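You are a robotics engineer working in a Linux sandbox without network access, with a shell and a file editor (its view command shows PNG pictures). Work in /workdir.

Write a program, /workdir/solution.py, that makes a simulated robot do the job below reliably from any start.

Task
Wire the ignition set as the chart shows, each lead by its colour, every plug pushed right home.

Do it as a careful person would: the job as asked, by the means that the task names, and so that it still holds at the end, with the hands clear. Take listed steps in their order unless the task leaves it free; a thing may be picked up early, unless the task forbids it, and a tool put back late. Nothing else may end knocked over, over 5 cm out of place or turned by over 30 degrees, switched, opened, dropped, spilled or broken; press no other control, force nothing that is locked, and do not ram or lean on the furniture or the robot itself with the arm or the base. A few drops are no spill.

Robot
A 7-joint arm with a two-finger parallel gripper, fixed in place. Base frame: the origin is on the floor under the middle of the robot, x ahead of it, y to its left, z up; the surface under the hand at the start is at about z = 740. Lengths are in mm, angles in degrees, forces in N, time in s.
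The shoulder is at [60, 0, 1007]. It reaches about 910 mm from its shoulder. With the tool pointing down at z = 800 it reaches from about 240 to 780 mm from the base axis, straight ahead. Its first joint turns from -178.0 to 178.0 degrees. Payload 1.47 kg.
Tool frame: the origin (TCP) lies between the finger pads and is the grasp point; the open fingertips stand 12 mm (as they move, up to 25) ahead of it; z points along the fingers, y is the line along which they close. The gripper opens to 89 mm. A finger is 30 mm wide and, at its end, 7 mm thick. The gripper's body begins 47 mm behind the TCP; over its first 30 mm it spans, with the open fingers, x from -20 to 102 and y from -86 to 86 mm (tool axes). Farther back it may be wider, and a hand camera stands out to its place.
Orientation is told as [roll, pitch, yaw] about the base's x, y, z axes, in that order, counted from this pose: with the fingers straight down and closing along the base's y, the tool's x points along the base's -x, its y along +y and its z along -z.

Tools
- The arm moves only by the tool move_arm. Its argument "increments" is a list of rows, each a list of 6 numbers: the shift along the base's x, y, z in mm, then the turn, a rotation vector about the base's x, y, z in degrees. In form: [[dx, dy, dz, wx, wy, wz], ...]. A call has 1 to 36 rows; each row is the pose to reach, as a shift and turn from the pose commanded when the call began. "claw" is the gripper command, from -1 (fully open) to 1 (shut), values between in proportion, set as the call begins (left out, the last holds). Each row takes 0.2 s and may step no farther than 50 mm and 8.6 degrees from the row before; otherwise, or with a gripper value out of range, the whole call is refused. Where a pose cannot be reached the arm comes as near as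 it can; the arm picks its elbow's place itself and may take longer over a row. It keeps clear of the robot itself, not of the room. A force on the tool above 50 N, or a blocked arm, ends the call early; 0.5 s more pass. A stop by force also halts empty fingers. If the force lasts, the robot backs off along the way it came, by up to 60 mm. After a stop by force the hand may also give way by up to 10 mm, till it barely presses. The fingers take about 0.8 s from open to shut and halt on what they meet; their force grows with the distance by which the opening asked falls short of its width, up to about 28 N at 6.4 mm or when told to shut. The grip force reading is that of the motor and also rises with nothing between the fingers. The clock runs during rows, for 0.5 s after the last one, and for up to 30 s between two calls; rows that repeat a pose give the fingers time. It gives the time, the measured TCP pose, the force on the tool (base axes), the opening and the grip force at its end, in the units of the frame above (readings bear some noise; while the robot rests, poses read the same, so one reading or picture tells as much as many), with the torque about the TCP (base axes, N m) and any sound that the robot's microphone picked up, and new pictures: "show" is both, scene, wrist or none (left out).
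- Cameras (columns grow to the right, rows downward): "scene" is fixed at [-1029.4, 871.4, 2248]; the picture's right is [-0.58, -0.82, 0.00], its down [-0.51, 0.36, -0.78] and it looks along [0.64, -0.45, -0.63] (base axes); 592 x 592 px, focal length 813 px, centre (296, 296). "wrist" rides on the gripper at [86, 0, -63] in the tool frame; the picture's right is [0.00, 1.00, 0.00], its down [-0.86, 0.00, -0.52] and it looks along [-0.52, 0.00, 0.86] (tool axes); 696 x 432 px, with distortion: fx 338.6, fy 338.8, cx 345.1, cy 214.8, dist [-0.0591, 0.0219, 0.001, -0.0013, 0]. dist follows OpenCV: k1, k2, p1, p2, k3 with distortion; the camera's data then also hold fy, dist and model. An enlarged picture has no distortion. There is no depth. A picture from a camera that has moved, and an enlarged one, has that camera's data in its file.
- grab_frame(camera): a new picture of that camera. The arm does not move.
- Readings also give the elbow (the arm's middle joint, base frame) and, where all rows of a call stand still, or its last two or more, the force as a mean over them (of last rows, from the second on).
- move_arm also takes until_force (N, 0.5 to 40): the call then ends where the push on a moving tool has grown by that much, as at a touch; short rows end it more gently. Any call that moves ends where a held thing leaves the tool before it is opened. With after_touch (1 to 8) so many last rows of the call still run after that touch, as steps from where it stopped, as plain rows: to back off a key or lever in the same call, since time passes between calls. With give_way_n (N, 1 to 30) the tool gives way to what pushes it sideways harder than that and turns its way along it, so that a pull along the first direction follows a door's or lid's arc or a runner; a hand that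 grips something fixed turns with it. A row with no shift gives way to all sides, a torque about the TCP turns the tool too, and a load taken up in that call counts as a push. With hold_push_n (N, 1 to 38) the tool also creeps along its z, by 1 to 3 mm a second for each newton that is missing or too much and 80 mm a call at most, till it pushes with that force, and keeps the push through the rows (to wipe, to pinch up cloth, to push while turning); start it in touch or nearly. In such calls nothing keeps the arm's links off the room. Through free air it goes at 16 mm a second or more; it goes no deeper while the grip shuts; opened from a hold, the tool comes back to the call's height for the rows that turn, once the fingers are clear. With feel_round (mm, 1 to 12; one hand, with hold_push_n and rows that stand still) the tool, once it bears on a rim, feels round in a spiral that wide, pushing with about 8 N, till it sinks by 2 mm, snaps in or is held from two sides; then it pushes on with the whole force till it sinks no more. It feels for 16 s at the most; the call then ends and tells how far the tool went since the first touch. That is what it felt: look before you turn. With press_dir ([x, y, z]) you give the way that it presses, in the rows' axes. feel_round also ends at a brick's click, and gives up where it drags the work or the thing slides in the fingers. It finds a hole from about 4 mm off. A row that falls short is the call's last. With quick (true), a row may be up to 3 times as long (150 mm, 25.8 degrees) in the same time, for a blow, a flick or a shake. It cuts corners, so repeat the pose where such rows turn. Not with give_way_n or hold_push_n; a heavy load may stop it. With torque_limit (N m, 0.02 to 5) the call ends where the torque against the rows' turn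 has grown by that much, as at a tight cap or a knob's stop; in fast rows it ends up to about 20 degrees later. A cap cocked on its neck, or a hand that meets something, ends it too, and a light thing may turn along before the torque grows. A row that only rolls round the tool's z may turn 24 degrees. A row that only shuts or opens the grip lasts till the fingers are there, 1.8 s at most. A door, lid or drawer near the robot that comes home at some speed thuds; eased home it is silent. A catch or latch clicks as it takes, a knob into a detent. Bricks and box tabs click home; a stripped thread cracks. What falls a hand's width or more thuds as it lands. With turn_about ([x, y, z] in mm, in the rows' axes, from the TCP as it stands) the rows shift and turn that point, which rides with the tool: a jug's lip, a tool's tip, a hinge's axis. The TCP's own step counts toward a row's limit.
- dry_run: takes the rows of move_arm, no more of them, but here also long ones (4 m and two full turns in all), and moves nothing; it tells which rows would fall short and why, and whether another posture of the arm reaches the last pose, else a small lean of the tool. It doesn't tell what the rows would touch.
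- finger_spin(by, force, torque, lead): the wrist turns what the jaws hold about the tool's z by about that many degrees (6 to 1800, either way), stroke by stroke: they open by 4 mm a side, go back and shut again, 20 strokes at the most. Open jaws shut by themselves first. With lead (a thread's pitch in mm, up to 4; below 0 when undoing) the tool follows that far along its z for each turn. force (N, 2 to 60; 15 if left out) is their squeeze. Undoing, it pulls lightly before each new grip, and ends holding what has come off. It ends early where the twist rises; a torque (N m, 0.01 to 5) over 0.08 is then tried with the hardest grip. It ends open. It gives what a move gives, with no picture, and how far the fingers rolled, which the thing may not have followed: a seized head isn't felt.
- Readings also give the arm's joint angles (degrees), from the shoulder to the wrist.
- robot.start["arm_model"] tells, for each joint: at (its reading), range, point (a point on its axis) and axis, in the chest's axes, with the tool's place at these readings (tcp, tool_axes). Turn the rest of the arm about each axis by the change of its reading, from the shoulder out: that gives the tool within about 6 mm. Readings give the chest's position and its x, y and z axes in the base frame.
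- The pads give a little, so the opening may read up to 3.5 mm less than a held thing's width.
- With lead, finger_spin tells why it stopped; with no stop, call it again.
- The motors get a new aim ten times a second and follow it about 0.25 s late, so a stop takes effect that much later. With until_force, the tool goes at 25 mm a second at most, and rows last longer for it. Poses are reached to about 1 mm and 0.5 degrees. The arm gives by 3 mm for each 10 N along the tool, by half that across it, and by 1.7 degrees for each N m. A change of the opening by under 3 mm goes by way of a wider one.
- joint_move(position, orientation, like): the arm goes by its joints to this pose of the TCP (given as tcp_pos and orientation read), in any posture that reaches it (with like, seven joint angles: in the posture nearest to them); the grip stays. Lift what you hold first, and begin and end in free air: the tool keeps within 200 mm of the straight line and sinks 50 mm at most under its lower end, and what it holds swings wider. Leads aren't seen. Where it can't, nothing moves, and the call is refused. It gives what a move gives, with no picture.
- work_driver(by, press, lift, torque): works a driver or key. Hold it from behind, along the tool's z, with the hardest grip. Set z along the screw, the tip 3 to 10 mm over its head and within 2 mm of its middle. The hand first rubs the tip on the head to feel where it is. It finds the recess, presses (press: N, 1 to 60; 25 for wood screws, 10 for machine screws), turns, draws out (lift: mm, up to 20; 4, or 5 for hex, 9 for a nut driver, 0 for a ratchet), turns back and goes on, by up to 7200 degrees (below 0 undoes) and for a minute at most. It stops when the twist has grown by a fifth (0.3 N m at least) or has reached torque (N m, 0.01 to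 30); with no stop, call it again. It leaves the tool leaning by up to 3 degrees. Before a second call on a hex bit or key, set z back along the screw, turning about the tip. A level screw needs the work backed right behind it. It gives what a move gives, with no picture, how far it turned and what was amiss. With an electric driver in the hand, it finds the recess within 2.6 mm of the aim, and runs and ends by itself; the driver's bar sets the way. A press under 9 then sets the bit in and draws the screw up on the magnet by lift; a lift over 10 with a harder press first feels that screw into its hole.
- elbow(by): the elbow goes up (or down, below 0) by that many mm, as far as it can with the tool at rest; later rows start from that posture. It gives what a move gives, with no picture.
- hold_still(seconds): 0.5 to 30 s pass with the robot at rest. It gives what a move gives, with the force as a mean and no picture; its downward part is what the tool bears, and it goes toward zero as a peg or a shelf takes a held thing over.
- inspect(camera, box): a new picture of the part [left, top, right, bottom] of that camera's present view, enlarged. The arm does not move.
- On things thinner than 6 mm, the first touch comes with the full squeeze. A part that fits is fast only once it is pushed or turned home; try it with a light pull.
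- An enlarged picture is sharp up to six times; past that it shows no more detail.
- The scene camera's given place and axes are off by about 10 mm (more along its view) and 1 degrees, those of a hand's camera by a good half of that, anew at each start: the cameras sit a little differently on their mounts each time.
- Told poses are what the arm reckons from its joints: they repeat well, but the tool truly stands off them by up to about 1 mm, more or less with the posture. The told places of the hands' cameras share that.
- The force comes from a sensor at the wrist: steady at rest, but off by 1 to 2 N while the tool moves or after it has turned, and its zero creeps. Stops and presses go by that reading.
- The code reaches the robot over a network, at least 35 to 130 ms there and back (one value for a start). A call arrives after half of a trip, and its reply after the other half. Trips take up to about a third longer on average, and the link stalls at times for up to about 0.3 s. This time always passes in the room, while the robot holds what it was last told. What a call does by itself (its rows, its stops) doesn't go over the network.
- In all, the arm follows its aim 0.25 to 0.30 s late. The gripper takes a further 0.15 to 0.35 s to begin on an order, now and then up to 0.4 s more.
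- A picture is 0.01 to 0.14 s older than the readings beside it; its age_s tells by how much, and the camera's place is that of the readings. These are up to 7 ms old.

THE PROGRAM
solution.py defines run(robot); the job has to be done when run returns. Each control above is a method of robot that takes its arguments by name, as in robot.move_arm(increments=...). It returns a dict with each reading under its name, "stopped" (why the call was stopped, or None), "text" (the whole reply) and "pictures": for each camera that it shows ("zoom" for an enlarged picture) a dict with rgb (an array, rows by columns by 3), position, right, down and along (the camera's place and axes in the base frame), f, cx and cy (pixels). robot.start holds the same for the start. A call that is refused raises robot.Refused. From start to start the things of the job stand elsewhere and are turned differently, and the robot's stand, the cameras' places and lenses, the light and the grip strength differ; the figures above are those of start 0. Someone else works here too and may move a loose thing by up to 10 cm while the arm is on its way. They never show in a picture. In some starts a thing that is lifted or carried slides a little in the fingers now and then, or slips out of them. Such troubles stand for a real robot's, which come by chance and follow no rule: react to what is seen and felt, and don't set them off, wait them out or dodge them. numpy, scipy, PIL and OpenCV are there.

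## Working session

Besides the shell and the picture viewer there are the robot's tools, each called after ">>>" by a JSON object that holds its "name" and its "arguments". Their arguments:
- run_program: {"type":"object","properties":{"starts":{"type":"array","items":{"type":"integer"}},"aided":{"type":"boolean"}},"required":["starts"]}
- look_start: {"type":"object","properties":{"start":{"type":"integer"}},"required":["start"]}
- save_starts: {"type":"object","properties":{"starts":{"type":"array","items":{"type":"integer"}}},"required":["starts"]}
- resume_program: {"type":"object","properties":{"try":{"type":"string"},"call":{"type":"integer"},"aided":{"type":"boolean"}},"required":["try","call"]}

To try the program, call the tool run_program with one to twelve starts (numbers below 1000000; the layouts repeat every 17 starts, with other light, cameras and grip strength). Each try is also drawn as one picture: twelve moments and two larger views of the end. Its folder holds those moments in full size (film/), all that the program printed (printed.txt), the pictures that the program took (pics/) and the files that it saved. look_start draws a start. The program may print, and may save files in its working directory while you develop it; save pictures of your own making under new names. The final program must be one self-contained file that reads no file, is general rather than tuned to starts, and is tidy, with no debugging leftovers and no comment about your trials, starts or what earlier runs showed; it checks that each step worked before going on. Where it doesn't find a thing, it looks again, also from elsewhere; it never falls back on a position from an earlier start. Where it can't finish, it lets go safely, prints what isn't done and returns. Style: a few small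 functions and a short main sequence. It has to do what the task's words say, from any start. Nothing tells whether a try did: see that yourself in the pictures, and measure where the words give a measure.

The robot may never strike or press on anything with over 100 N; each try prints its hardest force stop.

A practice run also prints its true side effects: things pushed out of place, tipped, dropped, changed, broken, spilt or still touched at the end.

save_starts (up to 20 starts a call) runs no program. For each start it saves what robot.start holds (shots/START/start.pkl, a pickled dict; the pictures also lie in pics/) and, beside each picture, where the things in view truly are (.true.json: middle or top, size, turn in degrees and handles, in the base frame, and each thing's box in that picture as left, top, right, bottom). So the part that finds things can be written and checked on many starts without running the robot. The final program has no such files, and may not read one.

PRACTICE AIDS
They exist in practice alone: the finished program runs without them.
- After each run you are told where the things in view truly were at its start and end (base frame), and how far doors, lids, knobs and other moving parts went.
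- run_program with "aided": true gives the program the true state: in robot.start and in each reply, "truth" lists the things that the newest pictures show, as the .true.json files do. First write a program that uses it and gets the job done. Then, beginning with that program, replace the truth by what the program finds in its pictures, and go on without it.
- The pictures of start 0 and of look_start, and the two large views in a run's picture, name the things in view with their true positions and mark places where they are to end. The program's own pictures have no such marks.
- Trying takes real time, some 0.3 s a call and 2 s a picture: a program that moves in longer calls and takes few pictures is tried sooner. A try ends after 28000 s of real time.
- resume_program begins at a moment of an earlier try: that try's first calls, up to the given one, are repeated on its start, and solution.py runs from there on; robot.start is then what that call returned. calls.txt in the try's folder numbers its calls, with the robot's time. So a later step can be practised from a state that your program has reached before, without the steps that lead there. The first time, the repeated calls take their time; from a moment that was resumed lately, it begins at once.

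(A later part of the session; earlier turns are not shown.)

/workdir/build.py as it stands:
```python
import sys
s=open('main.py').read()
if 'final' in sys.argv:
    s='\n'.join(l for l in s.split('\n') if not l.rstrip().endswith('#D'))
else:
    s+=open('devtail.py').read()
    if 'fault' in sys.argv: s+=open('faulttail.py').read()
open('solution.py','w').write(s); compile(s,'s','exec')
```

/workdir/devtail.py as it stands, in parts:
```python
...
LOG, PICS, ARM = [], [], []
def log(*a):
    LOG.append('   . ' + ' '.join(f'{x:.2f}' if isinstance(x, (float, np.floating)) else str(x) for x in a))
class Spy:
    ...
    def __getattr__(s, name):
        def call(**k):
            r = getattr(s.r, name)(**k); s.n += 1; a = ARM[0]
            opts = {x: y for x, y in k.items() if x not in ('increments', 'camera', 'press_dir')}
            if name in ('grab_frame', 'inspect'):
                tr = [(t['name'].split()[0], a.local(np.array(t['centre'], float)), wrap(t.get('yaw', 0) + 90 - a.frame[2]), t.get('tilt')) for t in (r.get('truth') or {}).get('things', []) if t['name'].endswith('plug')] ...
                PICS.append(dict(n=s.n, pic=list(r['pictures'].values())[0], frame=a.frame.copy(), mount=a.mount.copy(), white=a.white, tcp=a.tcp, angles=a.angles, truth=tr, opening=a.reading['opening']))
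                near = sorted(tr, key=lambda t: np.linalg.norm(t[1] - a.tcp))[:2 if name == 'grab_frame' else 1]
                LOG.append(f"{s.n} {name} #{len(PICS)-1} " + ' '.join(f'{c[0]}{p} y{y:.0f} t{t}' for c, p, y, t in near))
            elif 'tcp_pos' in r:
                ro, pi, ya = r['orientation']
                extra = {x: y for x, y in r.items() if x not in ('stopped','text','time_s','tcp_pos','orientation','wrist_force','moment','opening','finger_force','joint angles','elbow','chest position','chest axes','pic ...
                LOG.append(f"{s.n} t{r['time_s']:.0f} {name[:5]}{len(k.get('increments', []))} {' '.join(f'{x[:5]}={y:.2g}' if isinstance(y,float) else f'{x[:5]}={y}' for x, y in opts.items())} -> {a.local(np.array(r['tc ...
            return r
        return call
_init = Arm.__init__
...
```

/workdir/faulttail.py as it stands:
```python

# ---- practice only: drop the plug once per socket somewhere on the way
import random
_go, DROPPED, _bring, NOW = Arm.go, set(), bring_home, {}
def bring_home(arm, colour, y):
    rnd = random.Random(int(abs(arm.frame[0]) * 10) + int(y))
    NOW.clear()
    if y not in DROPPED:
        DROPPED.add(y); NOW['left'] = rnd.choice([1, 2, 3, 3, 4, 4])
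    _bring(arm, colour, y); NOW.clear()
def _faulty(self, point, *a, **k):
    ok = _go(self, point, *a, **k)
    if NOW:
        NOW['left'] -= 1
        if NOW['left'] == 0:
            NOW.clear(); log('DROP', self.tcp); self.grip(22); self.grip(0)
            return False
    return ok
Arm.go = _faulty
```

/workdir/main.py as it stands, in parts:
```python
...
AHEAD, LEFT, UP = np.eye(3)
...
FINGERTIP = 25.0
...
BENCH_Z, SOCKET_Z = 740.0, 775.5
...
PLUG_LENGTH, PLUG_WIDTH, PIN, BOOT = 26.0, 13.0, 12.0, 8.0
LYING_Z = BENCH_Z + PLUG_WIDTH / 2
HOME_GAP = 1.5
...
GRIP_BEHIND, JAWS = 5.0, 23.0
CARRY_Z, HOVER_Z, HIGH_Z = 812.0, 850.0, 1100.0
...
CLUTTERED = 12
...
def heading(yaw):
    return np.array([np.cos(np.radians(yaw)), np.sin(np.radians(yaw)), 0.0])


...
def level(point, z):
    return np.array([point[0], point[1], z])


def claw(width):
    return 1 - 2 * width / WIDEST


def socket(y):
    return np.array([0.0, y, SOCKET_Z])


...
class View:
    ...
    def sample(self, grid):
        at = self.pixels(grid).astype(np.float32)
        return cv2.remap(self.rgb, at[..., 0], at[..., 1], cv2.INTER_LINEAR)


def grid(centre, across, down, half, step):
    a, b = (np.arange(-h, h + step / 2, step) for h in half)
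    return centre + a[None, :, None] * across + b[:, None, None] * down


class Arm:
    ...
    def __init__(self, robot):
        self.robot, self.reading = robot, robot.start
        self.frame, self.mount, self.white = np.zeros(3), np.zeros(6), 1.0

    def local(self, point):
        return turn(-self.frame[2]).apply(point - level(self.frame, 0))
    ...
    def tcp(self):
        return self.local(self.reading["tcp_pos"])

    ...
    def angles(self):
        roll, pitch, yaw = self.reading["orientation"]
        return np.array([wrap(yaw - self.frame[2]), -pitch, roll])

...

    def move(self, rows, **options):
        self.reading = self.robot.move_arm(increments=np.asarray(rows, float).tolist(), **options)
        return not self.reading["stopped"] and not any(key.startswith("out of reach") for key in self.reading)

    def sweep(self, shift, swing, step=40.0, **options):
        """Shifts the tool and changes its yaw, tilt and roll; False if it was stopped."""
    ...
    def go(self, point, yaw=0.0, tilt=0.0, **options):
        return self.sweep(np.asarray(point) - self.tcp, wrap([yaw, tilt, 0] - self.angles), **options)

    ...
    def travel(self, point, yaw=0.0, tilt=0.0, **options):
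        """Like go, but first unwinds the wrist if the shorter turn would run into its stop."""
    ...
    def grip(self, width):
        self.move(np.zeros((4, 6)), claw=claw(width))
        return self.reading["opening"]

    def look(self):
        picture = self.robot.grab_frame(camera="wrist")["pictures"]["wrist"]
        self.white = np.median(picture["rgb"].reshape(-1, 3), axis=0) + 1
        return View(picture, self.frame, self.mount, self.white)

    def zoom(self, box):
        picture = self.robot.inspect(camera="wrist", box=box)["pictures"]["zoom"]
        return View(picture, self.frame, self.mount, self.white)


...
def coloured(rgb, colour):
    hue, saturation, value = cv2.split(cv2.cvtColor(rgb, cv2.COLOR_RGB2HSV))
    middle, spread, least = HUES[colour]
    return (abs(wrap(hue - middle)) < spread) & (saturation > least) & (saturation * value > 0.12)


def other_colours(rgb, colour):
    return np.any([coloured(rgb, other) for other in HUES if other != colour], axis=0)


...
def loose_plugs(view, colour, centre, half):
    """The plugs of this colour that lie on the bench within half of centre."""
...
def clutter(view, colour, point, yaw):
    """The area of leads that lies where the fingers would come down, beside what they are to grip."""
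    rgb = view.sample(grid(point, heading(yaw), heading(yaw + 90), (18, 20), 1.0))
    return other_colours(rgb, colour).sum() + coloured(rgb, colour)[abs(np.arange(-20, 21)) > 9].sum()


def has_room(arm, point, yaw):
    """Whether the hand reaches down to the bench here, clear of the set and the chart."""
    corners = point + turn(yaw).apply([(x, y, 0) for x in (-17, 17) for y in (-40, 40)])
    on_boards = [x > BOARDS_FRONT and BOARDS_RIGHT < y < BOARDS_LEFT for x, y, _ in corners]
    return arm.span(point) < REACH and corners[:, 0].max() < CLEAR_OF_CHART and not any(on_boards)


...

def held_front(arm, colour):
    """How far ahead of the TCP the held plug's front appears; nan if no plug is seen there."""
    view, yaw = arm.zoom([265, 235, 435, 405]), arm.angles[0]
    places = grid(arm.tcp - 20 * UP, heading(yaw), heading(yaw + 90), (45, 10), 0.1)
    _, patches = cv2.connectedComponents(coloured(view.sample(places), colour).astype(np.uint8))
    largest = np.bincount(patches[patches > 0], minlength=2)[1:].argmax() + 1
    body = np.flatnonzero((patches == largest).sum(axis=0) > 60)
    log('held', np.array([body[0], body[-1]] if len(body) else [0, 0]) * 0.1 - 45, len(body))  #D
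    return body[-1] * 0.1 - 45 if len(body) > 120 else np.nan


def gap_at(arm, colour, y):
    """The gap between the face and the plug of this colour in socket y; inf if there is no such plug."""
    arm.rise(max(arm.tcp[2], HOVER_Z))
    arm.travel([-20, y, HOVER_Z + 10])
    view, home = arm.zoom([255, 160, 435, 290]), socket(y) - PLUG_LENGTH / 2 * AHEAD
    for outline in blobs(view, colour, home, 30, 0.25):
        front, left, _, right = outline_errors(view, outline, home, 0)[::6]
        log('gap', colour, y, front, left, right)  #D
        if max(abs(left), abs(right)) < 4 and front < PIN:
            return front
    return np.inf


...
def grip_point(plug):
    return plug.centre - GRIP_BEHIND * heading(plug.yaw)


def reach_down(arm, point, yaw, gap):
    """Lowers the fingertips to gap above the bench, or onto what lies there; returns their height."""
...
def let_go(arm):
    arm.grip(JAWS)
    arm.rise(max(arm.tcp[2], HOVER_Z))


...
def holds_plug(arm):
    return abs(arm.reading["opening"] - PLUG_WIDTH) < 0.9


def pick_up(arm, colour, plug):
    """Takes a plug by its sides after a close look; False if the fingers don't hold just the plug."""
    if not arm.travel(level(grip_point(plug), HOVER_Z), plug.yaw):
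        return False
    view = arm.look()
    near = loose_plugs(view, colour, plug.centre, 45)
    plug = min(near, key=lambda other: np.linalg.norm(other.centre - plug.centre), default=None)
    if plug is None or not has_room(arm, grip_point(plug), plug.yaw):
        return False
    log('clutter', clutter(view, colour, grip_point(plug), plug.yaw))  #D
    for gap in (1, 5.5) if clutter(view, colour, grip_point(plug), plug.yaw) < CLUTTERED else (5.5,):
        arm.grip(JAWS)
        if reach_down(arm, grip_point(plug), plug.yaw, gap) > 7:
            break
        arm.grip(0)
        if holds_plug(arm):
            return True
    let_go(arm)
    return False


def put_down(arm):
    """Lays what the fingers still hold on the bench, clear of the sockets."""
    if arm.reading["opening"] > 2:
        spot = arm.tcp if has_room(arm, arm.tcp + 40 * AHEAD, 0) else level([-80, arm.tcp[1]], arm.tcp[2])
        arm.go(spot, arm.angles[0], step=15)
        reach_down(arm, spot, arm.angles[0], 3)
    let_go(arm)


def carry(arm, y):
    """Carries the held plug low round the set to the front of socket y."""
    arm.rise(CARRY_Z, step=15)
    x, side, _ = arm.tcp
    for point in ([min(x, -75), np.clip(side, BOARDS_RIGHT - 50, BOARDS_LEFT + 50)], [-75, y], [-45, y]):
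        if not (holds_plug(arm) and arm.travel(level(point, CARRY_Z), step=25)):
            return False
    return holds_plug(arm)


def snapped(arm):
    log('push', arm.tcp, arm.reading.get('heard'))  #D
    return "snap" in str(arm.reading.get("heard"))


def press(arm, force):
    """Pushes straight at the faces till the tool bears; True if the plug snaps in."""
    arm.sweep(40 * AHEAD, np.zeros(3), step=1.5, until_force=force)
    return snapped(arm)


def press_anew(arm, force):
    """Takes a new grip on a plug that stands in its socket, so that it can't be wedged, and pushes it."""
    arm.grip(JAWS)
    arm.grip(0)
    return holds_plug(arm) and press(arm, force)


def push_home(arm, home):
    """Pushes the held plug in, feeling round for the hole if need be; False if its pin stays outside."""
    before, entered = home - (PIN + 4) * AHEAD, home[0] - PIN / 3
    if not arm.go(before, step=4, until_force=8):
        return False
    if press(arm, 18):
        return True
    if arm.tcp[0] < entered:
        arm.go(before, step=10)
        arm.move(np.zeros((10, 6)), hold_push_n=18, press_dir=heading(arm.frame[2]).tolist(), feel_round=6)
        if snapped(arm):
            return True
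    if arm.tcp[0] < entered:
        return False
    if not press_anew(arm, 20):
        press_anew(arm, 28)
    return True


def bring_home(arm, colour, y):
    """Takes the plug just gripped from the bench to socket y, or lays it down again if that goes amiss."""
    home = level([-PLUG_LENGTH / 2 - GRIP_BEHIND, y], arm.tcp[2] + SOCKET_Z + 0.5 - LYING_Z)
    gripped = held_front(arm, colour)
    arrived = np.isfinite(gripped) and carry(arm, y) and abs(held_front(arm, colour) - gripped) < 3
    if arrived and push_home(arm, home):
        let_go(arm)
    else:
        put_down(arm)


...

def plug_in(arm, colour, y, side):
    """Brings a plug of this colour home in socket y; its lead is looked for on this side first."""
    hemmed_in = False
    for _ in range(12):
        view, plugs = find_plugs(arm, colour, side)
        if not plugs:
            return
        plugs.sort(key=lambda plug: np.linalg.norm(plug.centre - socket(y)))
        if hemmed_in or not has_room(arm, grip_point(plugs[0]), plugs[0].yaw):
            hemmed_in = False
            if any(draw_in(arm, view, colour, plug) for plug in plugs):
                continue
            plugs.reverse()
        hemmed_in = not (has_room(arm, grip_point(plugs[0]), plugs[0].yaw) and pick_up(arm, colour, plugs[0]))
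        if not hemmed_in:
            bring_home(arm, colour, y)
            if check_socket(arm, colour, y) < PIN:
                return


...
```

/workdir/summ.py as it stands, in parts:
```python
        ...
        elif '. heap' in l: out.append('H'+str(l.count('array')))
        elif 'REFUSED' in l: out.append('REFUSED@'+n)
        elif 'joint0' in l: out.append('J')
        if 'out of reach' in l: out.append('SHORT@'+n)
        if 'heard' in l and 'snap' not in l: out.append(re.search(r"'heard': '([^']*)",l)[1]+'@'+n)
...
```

```bash
cd /workdir && cp main.py main_020.py && python - <<'E'
s=open('main.py').read()
def rep(a,b):
    global s
    assert s.count(a)==1,(s.count(a),a)
    s=s.replace(a,b)
rep('''        self.frame, self.mount, self.white = np.zeros(3), np.zeros(6), 1.0
''','''        self.frame, self.mount, self.white = np.zeros(3), np.zeros(6), 1.0
        self.latched = set()  # sockets whose plug has snapped in since any plug was last heard to pop out
''')
rep('''    def move(self, rows, **options):
        self.reading = self.robot.move_arm(increments=np.asarray(rows, float).tolist(), **options)
''','''    def heard(self, sound):
        return sound in str(self.reading.get("heard"))

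    def move(self, rows, **options):
        self.reading = self.robot.move_arm(increments=np.asarray(rows, float).tolist(), **options)
        if self.heard("pop"):
            self.latched.clear()
''')
a=s.index('def held_front'); b=s.index('def gap_at')
s=s[:a]+'''def held_front(arm, colour):
    """How far ahead of the TCP the held plug's front appears; nan unless it sits well and alone in the fingers."""
    view, yaw = arm.zoom([265, 235, 435, 405]), arm.angles[0]
    rgb = view.sample(grid(arm.tcp - 20 * UP, heading(yaw), heading(yaw + 90), (45, 8), 0.1))
    _, patches = cv2.connectedComponents(coloured(rgb, colour).astype(np.uint8))
    largest = np.bincount(patches[patches > 0], minlength=2)[1:].argmax() + 1
    body = np.flatnonzero((patches == largest).sum(axis=0) > 60)
    front, pinched = body.max(initial=0) * 0.1 - 45, other_colours(rgb, colour)[:, body].sum() > 600
    log('held', np.array([body.min(initial=900) * 0.1 - 45, front]), len(body), 'PINCHED' * int(pinched))  #D
    return front if len(body) > 120 and 13 < front < 32 and not pinched else np.nan


'''+s[b:]
a=s.index('def pick_up'); b=s.index('def carry')
s=s[:a]+'''def pick_up(arm, colour, plug):
    """Takes a plug by its sides after a close look; returns its held_front, or nan with open fingers."""
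    if not (has_room(arm, grip_point(plug), plug.yaw) and arm.travel(level(grip_point(plug), HOVER_Z), plug.yaw)):
        return np.nan
    view = arm.look()
    near = loose_plugs(view, colour, plug.centre, 45)
    plug = min(near, key=lambda other: np.linalg.norm(other.centre - plug.centre), default=None)
    if plug is None or not has_room(arm, grip_point(plug), plug.yaw):
        return np.nan
    log('clutter', clutter(view, colour, grip_point(plug), plug.yaw))  #D
    for gap in (1, 5.5) if clutter(view, colour, grip_point(plug), plug.yaw) < CLUTTERED else (5.5,):
        arm.grip(JAWS)
        if reach_down(arm, grip_point(plug), plug.yaw, gap) > 7:
            break
        arm.grip(0)
        front = held_front(arm, colour) if holds_plug(arm) else np.nan
        if np.isfinite(front):
            return front
    let_go(arm)
    return np.nan


def put_down(arm, colour):
    """Lays what the fingers still hold on the clearest bit of bench nearby."""
    def crowding(spot):
        return sum(clutter(view, colour, spot - behind * AHEAD, 0) for behind in (-10, 25))

    if arm.reading["opening"] > 2:
        arm.go([-60, *arm.tcp[1:]], step=15)
        arm.go([-100, arm.tcp[1], HOVER_Z], step=15)
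        view = arm.look()
        spots = [np.array([x, arm.tcp[1] + dy, LYING_Z]) for dy in (0, -30, 30, -60, 60) for x in (-80, -110, -140)]
        spot = min(spots, key=lambda spot: crowding(spot) // CLUTTERED)
        log('putdown', spot, crowding(spot))  #D
        arm.go(level(spot, CARRY_Z), step=15)
        reach_down(arm, spot, 0, 3)
    let_go(arm)


'''+s[b:]
a=s.index('def snapped'); b=s.index('def plug_in')
s=s[:a]+'''def press(arm, force):
    """Pushes straight at the faces till the tool bears."""
    arm.sweep(40 * AHEAD, np.zeros(3), step=1.5, until_force=force)
    log('push', arm.tcp, arm.reading.get('heard'))  #D


def push_home(arm, home):
    """Pushes the held plug in till the TCP is at home, feeling round for the hole if need be."""
    def is_in():
        return arm.heard("snap") or arm.tcp[0] > home[0] - 2

    before = home - (PIN + 4) * AHEAD
    if not arm.go(before, step=4, until_force=8):
        return False
    press(arm, 18)
    if not is_in():
        arm.go(before, step=10)
        arm.move(np.zeros((10, 6)), hold_push_n=18, press_dir=heading(arm.frame[2]).tolist(), feel_round=6)
        log('push', arm.tcp, arm.reading.get('heard'))  #D
    return is_in()


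def bring_home(arm, colour, y, front):
    """Takes the plug just gripped from the bench to socket y, or lays it down again if that goes amiss."""
    home = level([-PLUG_LENGTH / 2 - GRIP_BEHIND, y], arm.tcp[2] + SOCKET_Z + 0.5 - LYING_Z)
    if carry(arm, y) and abs(held_front(arm, colour) - front) < 3 and push_home(arm, home):
        if arm.heard("snap"):
            arm.latched.add(y)
        let_go(arm)
    else:
        put_down(arm, colour)


def press_again(arm, y, gap, force):
    """Takes a new, low grip on the plug that stands in socket y and pushes it."""
    hold = socket(y) - (gap + PLUG_LENGTH / 2 + GRIP_BEHIND + 3) * AHEAD + (FINGERTIP - 5) * UP
    arm.go(level(hold, HOVER_Z), claw=claw(JAWS))
    if arm.go(hold, step=5, until_force=5):
        arm.grip(0)
        if holds_plug(arm):
            press(arm, force)
            if arm.heard("snap"):
                arm.latched.add(y)
    let_go(arm)


def check_socket(arm, colour, y):
    """Looks at socket y, and pushes its plug again unless it has snapped home; returns the gap that is left."""
    gap = gap_at(arm, colour, y)
    for force in (20, 28):
        if gap < PIN and (gap > HOME_GAP or y not in arm.latched):
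            press_again(arm, y, gap, force)
            gap = gap_at(arm, colour, y)
    return gap


'''+s[b:]
rep('''        hemmed_in = not (has_room(arm, grip_point(plugs[0]), plugs[0].yaw) and pick_up(arm, colour, plugs[0]))
        if not hemmed_in:
            bring_home(arm, colour, y)
''','''        front = pick_up(arm, colour, plugs[0])
        hemmed_in = np.isnan(front)
        if not hemmed_in:
            bring_home(arm, colour, y, front)
''')
open('main.py','w').write(s)
t=open('faulttail.py').read()
t=t.replace("def bring_home(arm, colour, y):","def bring_home(arm, colour, y, front):").replace("_bring(arm, colour, y)","_bring(arm, colour, y, front)")
open('faulttail.py','w').write(t)
t=open('summ.py').read()
t=t.replace("        elif 'REFUSED' in l","        elif '. putdown' in l: out.append('PD'+l.split()[-1])\n        elif 'REFUSED' in l").replace("        if 'out of reach' in l","        if 'PINCHED' in l: out.append('PINCHED@'+n)\n        if 'out of reach' in l")
open('summ.py','w').write(t)
# keep the log even when a try is cut off
t=open('devtail.py').read()
t=t.replace("            return r\n        return call","            if s.n % 10 == 0: open('log.txt', 'w').write('\\n'.join(LOG) + '\\n')\n            return r\n        return call")
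open('devtail.py','w').write(t)
E
python build.py final;  awk 'length>119{print FNR": "length}' solution.py; python build.py fault
```

```text
(no output)
```

>>> {"name": "run_program", "arguments": {"starts": [306,309,311,317], "aided": true}}

```text
start 306: the program ran to its end; ended at 827 s after 537 calls; force stops 0; side effects: none; picture: runs/021_start306/film.png
truly, at the start (base frame, mm): red lead middle [480.0, 258.0, 743.0]; red plug middle [578.0, 273.0, 746.0], turned -67.0 degrees; red plug middle [599.0, 225.0, 746.0], turned -67.0 degrees; blue lead middle [285.0, 221.0, 743.0]; blue plug middle [401.0, 249.0, 746.0], turned -89.0 degrees; blue plug middle [402.0, 197.0, 746.0], turned -89.0 degrees; yellow lead middle [327.0, -418.0, 743.0]; yellow plug middle [444.0, -394.0, 746.0], turned -91.0 degrees; yellow plug middle [443.0, -446.0, 746.0], turned -91.0 degrees; green lead middle [343.0, -306.0, 745.0]; green plug middle [491.0, -316.0, 746.0], turned -97.0 degrees; wiring chart middle [708.0, -67.0, 873.0], turned -73.0 degrees
truly, at the end (base frame, mm): red lead middle [294.0, 23.0, 764.0]; red plug middle [382.0, -70.0, 776.0], turned -90.0 degrees; red plug middle [382.0, 130.0, 776.0], turned -90.0 degrees; blue lead middle [275.0, 46.0, 757.0]; blue plug middle [381.0, 2.0, 777.0], turned -90.0 degrees; blue plug middle [382.0, 90.0, 776.0], turned -90.0 degrees; yellow lead middle [276.0, -146.0, 759.0]; yellow plug middle [382.0, -194.0, 776.0], turned -90.0 degrees; yellow plug middle [381.0, -106.0, 777.0], turned -90.0 degrees; green lead middle [329.0, -168.0, 756.0]; green plug middle [382.0, -34.0, 776.0], turned -89.0 degrees; wiring chart middle [708.0, -67.0, 873.0], turned -73.0 degrees
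truly, parts that move: brown mailer right inner wall turns from 90 (shut) to 0 (open) degrees: -0 at the start, -0 to -0 on the way, -0 at the end; brown mailer right wall top turns from 90 (shut) to 0 (open) degrees: -0 at the start, -0 to -0 on the way, -0 at the end; brown mailer right outer wall turns from 90 (shut) to 0 (open) degrees: -0 at the start, -0 to -0 on the way, -0 at the end; brown mailer right back ear turns from 90 (shut) to 0 (open) degrees: 0 at the start, 0 to 0 on the way, 0 at the end; brown mailer right front ear turns from 90 (shut) to 0 (open) degrees: -0 at the start, -0 to -0 on the way, -0 at the end

start 309: the program ran to its end; ended at 933 s after 575 calls; force stops 1, the hardest at 54 N; side effects: none; picture: runs/021_start309/film.png
truly, at the start (base frame, mm): red lead middle [536.0, 316.0, 743.0]; red plug middle [647.0, 355.0, 746.0], turned -79.0 degrees; red plug middle [657.0, 304.0, 746.0], turned -79.0 degrees; blue lead middle [324.0, 259.0, 743.0]; blue plug middle [422.0, 328.0, 746.0], turned -67.0 degrees; blue plug middle [442.0, 280.0, 747.0], turned -67.0 degrees; yellow lead middle [345.0, -267.0, 743.0]; yellow plug middle [464.0, -282.0, 746.0], turned -110.0 degrees; yellow plug middle [446.0, -331.0, 746.0], turned -110.0 degrees; green lead middle [397.0, -228.0, 747.0]; green plug middle [549.0, -273.0, 746.0], turned -97.0 degrees
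truly, at the end (base frame, mm): red lead middle [339.0, 131.0, 763.0]; red plug middle [431.0, 30.0, 777.0], turned -90.0 degrees; red plug middle [432.0, 230.0, 776.0], turned -89.0 degrees; blue lead middle [325.0, 133.0, 761.0]; blue plug middle [431.0, 102.0, 777.0], turned -90.0 degrees; blue plug middle [432.0, 190.0, 776.0], turned -90.0 degrees; yellow lead middle [325.0, -50.0, 759.0]; yellow plug middle [432.0, -94.0, 776.0], turned -90.0 degrees; yellow plug middle [430.0, -6.0, 777.0], turned -90.0 degrees; green lead middle [381.0, -75.0, 755.0]; green plug middle [431.0, 66.0, 774.0], turned -89.0 degrees; wiring chart middle [702.0, -2.0, 873.0], turned -93.0 degrees
truly, parts that move: brown mailer right inner wall turns from 90 (shut) to 0 (open) degrees: -0 at the start, -0 to -0 on the way, -0 at the end; brown mailer right wall top turns from 90 (shut) to 0 (open) degrees: -0 at the start, -0 to -0 on the way, -0 at the end; brown mailer right outer wall turns from 90 (shut) to 0 (open) degrees: -0 at the start, -0 to -0 on the way, -0 at the end; brown mailer right back ear turns from 90 (shut) to 0 (open) degrees: 0 at the start, 0 to 0 on the way, 0 at the end; brown mailer right front ear turns from 90 (shut) to 0 (open) degrees: -0 at the start, -0 to -0 on the way, -0 at the end

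start 311: the program ran to its end; ended at 1375 s after 851 calls; force stops 0; side effects: none; picture: runs/021_start311/film.png
truly, at the start (base frame, mm): red lead middle [136.0, 736.0, 743.0]; red plug middle [240.0, 796.0, 746.0], turned -72.0 degrees; red plug middle [256.0, 746.0, 746.0], turned -72.0 degrees; blue lead middle [17.0, 523.0, 743.0]; blue plug middle [99.0, 610.0, 746.0], turned -56.0 degrees; blue plug middle [128.0, 567.0, 746.0], turned -56.0 degrees; yellow lead middle [501.0, 15.0, 743.0]; yellow plug middle [561.0, 118.0, 746.0], turned -43.0 degrees; yellow plug middle [600.0, 83.0, 746.0], turned -43.0 degrees; green lead middle [451.0, 150.0, 745.0]; green plug middle [567.0, 226.0, 746.0], turned -38.0 degrees
truly, at the end (base frame, mm): red lead middle [181.0, 370.0, 760.0]; red plug middle [319.0, 362.0, 775.0], turned -45.0 degrees; red plug middle [178.0, 503.0, 776.0], turned -44.0 degrees; blue lead middle [170.0, 362.0, 758.0]; blue plug middle [269.0, 413.0, 776.0], turned -45.0 degrees; blue plug middle [206.0, 475.0, 776.0], turned -45.0 degrees; yellow lead middle [304.0, 218.0, 762.0]; yellow plug middle [345.0, 336.0, 776.0], turned -44.0 degrees; yellow plug middle [407.0, 274.0, 776.0], turned -45.0 degrees; green lead middle [352.0, 265.0, 762.0]; green plug middle [294.0, 387.0, 776.0], turned -45.0 degrees; wiring chart middle [451.0, 564.0, 873.0], turned -45.0 degrees
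truly, parts that move: brown mailer right inner wall turns from 90 (shut) to 0 (open) degrees: -0 at the start, -0 to -0 on the way, -0 at the end; brown mailer right wall top turns from 90 (shut) to 0 (open) degrees: -0 at the start, -0 to -0 on the way, -0 at the end; brown mailer right outer wall turns from 90 (shut) to 0 (open) degrees: -0 at the start, -0 to -0 on the way, -0 at the end; brown mailer right back ear turns from 90 (shut) to 0 (open) degrees: 0 at the start, 0 to 0 on the way, 0 at the end; brown mailer right front ear turns from 90 (shut) to 0 (open) degrees: -0 at the start, -0 to -0 on the way, -0 at the end; brown mailer right lid wing turns from 90 (shut) to 0 (open) degrees: 0 at the start, 0 to 0 on the way, 0 at the end

start 317: the program ran to its end; ended at 741 s after 479 calls; force stops 0; side effects: none; picture: runs/021_start317/film.png
truly, at the start (base frame, mm): red lead middle [402.0, 373.0, 743.0]; red plug middle [504.0, 425.0, 746.0], turned -78.0 degrees; red plug middle [527.0, 376.0, 746.0], turned -79.0 degrees; blue lead middle [395.0, 321.0, 743.0]; blue plug middle [529.0, 296.0, 746.0], turned -108.0 degrees; blue plug middle [471.0, 256.0, 746.0], turned -101.0 degrees; yellow lead middle [660.0, -247.0, 743.0]; yellow plug middle [783.0, -249.0, 746.0], turned -128.0 degrees; yellow plug middle [751.0, -290.0, 746.0], turned -128.0 degrees; green lead middle [483.0, -208.0, 745.0]; green plug middle [624.0, -216.0, 746.0], turned -88.0 degrees
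truly, at the end (base frame, mm): red lead middle [442.0, 131.0, 763.0]; red plug middle [532.0, 30.0, 776.0], turned -90.0 degrees; red plug middle [532.0, 230.0, 776.0], turned -90.0 degrees; blue lead middle [427.0, 136.0, 756.0]; blue plug middle [531.0, 102.0, 777.0], turned -91.0 degrees; blue plug middle [532.0, 190.0, 776.0], turned -90.0 degrees; yellow lead middle [427.0, -48.0, 754.0]; yellow plug middle [532.0, -94.0, 776.0], turned -90.0 degrees; yellow plug middle [532.0, -6.0, 775.0], turned -90.0 degrees; green lead middle [481.0, -64.0, 759.0]; green plug middle [532.0, 66.0, 776.0], turned -90.0 degrees; wiring chart middle [838.0, 63.0, 873.0], turned -103.0 degrees
truly, parts that move: brown mailer right inner wall turns from 90 (shut) to 0 (open) degrees: -0 at the start, -0 to -0 on the way, -0 at the end; brown mailer right back ear turns from 90 (shut) to 0 (open) degrees: 0 at the start, 0 to 0 on the way, 0 at the end; brown mailer right wall top turns from 90 (shut) to 0 (open) degrees: -0 at the start, -0 to -0 on the way, -0 at the end; brown mailer right outer wall turns from 90 (shut) to 0 (open) degrees: -0 at the start, -0 to -0 on the way, -0 at the end; brown mailer right front ear turns from 90 (shut) to 0 (open) degrees: -0 at the start, -0 to -0 on the way, -0 at the end; brown mailer front wall turns from 90 (shut) to 0 (open) degrees: 0 at the start, 0 to 0 on the way, 0 at the end
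```

```bash
cd /workdir; python summ.py 021 | sed 's/ o0.0@[0-9]*//g' | cut -c1-900; grep -B7 -A3 'STOP' runs/021_start309/log.txt | grep -B7 -A3 'above\|50 N' | cut -c1-200 | head -30; grep -B1 'gap yellow -54' runs/021_start309/log.txt | grep -v '^--' | paste - - | cut -c1-120
```

```text
306 J D P |DROP-75.9@45 P ok P(c84) |DROP-44.4@88 D o2.9@103 P SLID[-1.3, -1.4]@122 ok D D P |DROP-34.3@171 PD0 SHORT@178 P ok P |DROP-33.9@223 D P(c260) ok P |DROP-44.@278 D o2.9@293 D o2.9@310 D o2.9@327 D o2.9@339 P(c91) ok D D D P |DROP-74.6@415 P SLID[4.8, 1.1]@437 ok P |DROP-74.9@457 D J P ok | gaps 15 -0.85 26.64 
309 J D P |DROP-35.@50 D P ok P |DROP-44.5@105 D P MISS[-24.2 54.5 795.8]@141 MISS[-18.9 54.9 795.9]@143 ok D D D D o2.9@203 D D P |DROP-75.1@244 P SLID[0.5, 1.2]@266 ok P |DROP-34.5@289 D P(c161) MISS[-20.7 -141. 801.4]@325 MISS[-19.2 -141.3 802.5]@327 ok P |DROP-45.6@355 D o2.9@370 P MISS[-25.4 -53.4 796.9]@393 ok D D P |DROP-34.4@442 P ok P |DROP-34.1@487 o13.7@489 PD0 P(c47) D P MISS[-22.4 -17.6 795.5]@545 ok | gaps 16 -0.62 3.18 
311 J P |DROP-75.5@32 P ok P |DROP-75.6@74 o14.0@76 PD0 P ok J D P |DROP-74.8@140 o14.3@142 PD11 SHORT@151 SHORT@152 J P SLID[-0.4, 1.2]@172 ok J P |DROP-75.1@195 P MISS[-19.3 -141.2 796.2]@219 ok P |DROP-33.3@249 J D D o2.8@273 P(c26) J D P(c40) pop@316 SLID[-13.6, 24.8]@319 PD0 J P SLID[-14.6, 18.6]@349 PD0 J P(c103) SLID[11.7, -2.7]@378 PD0 J P MISS[-20.4 -53.3 796.8]@409 MISS[-19.1 -53.4 797.9]@411 ok J D D P |DROP-33.7@470 D P SLID[-1.5, -1.2]@504 ok D P |DROP-33.7@539 PD0 P MISS[-19.3 -16.7 797.9]@569 ok MISS[-20.9 19.1 796. ]@599 MISS[-20.8 19.3 795.1]@608 MISS[-20.9 55.2 794.6]@620 MISS[-21. 55.5 794.8]@629 MISS[-21. 143.6 796.2]@641 MISS[-20.4 143.2 794.4]@650 P(c252) J D(c25) P(c96) D P SLID[0.6, 1.5]@756 ok MISS[-22. -17.1 795.6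]@776 MISS[-22.1 18.6 796. ]@788 MISS[-21.1 18.7 795.1]@797 MISS[-21.1 54.5 795.6]@809 MISS[-20.5 54.5 795.8]@818 MISS[-21.9 142.6 795.6]@832 MISS[-20.
317 J P |DROP-34.1@36 D P ok P |DROP-34.8@93 D P ok D D P |DROP-33.5@176 J D P SLID[-2.3, -1.5]@213 ok J D D D P |DROP-81.3@270 P ok P |DROP-34.3@315 J P MISS[-19.4 -53.5 796.9]@342 ok P |DROP-34.1@374 D P ok P |DROP-131.5@427 P ok | gaps 16 -0.63 28.13 
400 inspect #69 y[-15.9 -53. 777. ] y-0 t87	   . gap yellow -54.00 0.13 -0.38 -0.19
558 inspect #99 y[-15.9 -53. 777. ] y-0 t88	   . gap yellow -54.00 0.12 -0.11 -0.46
```

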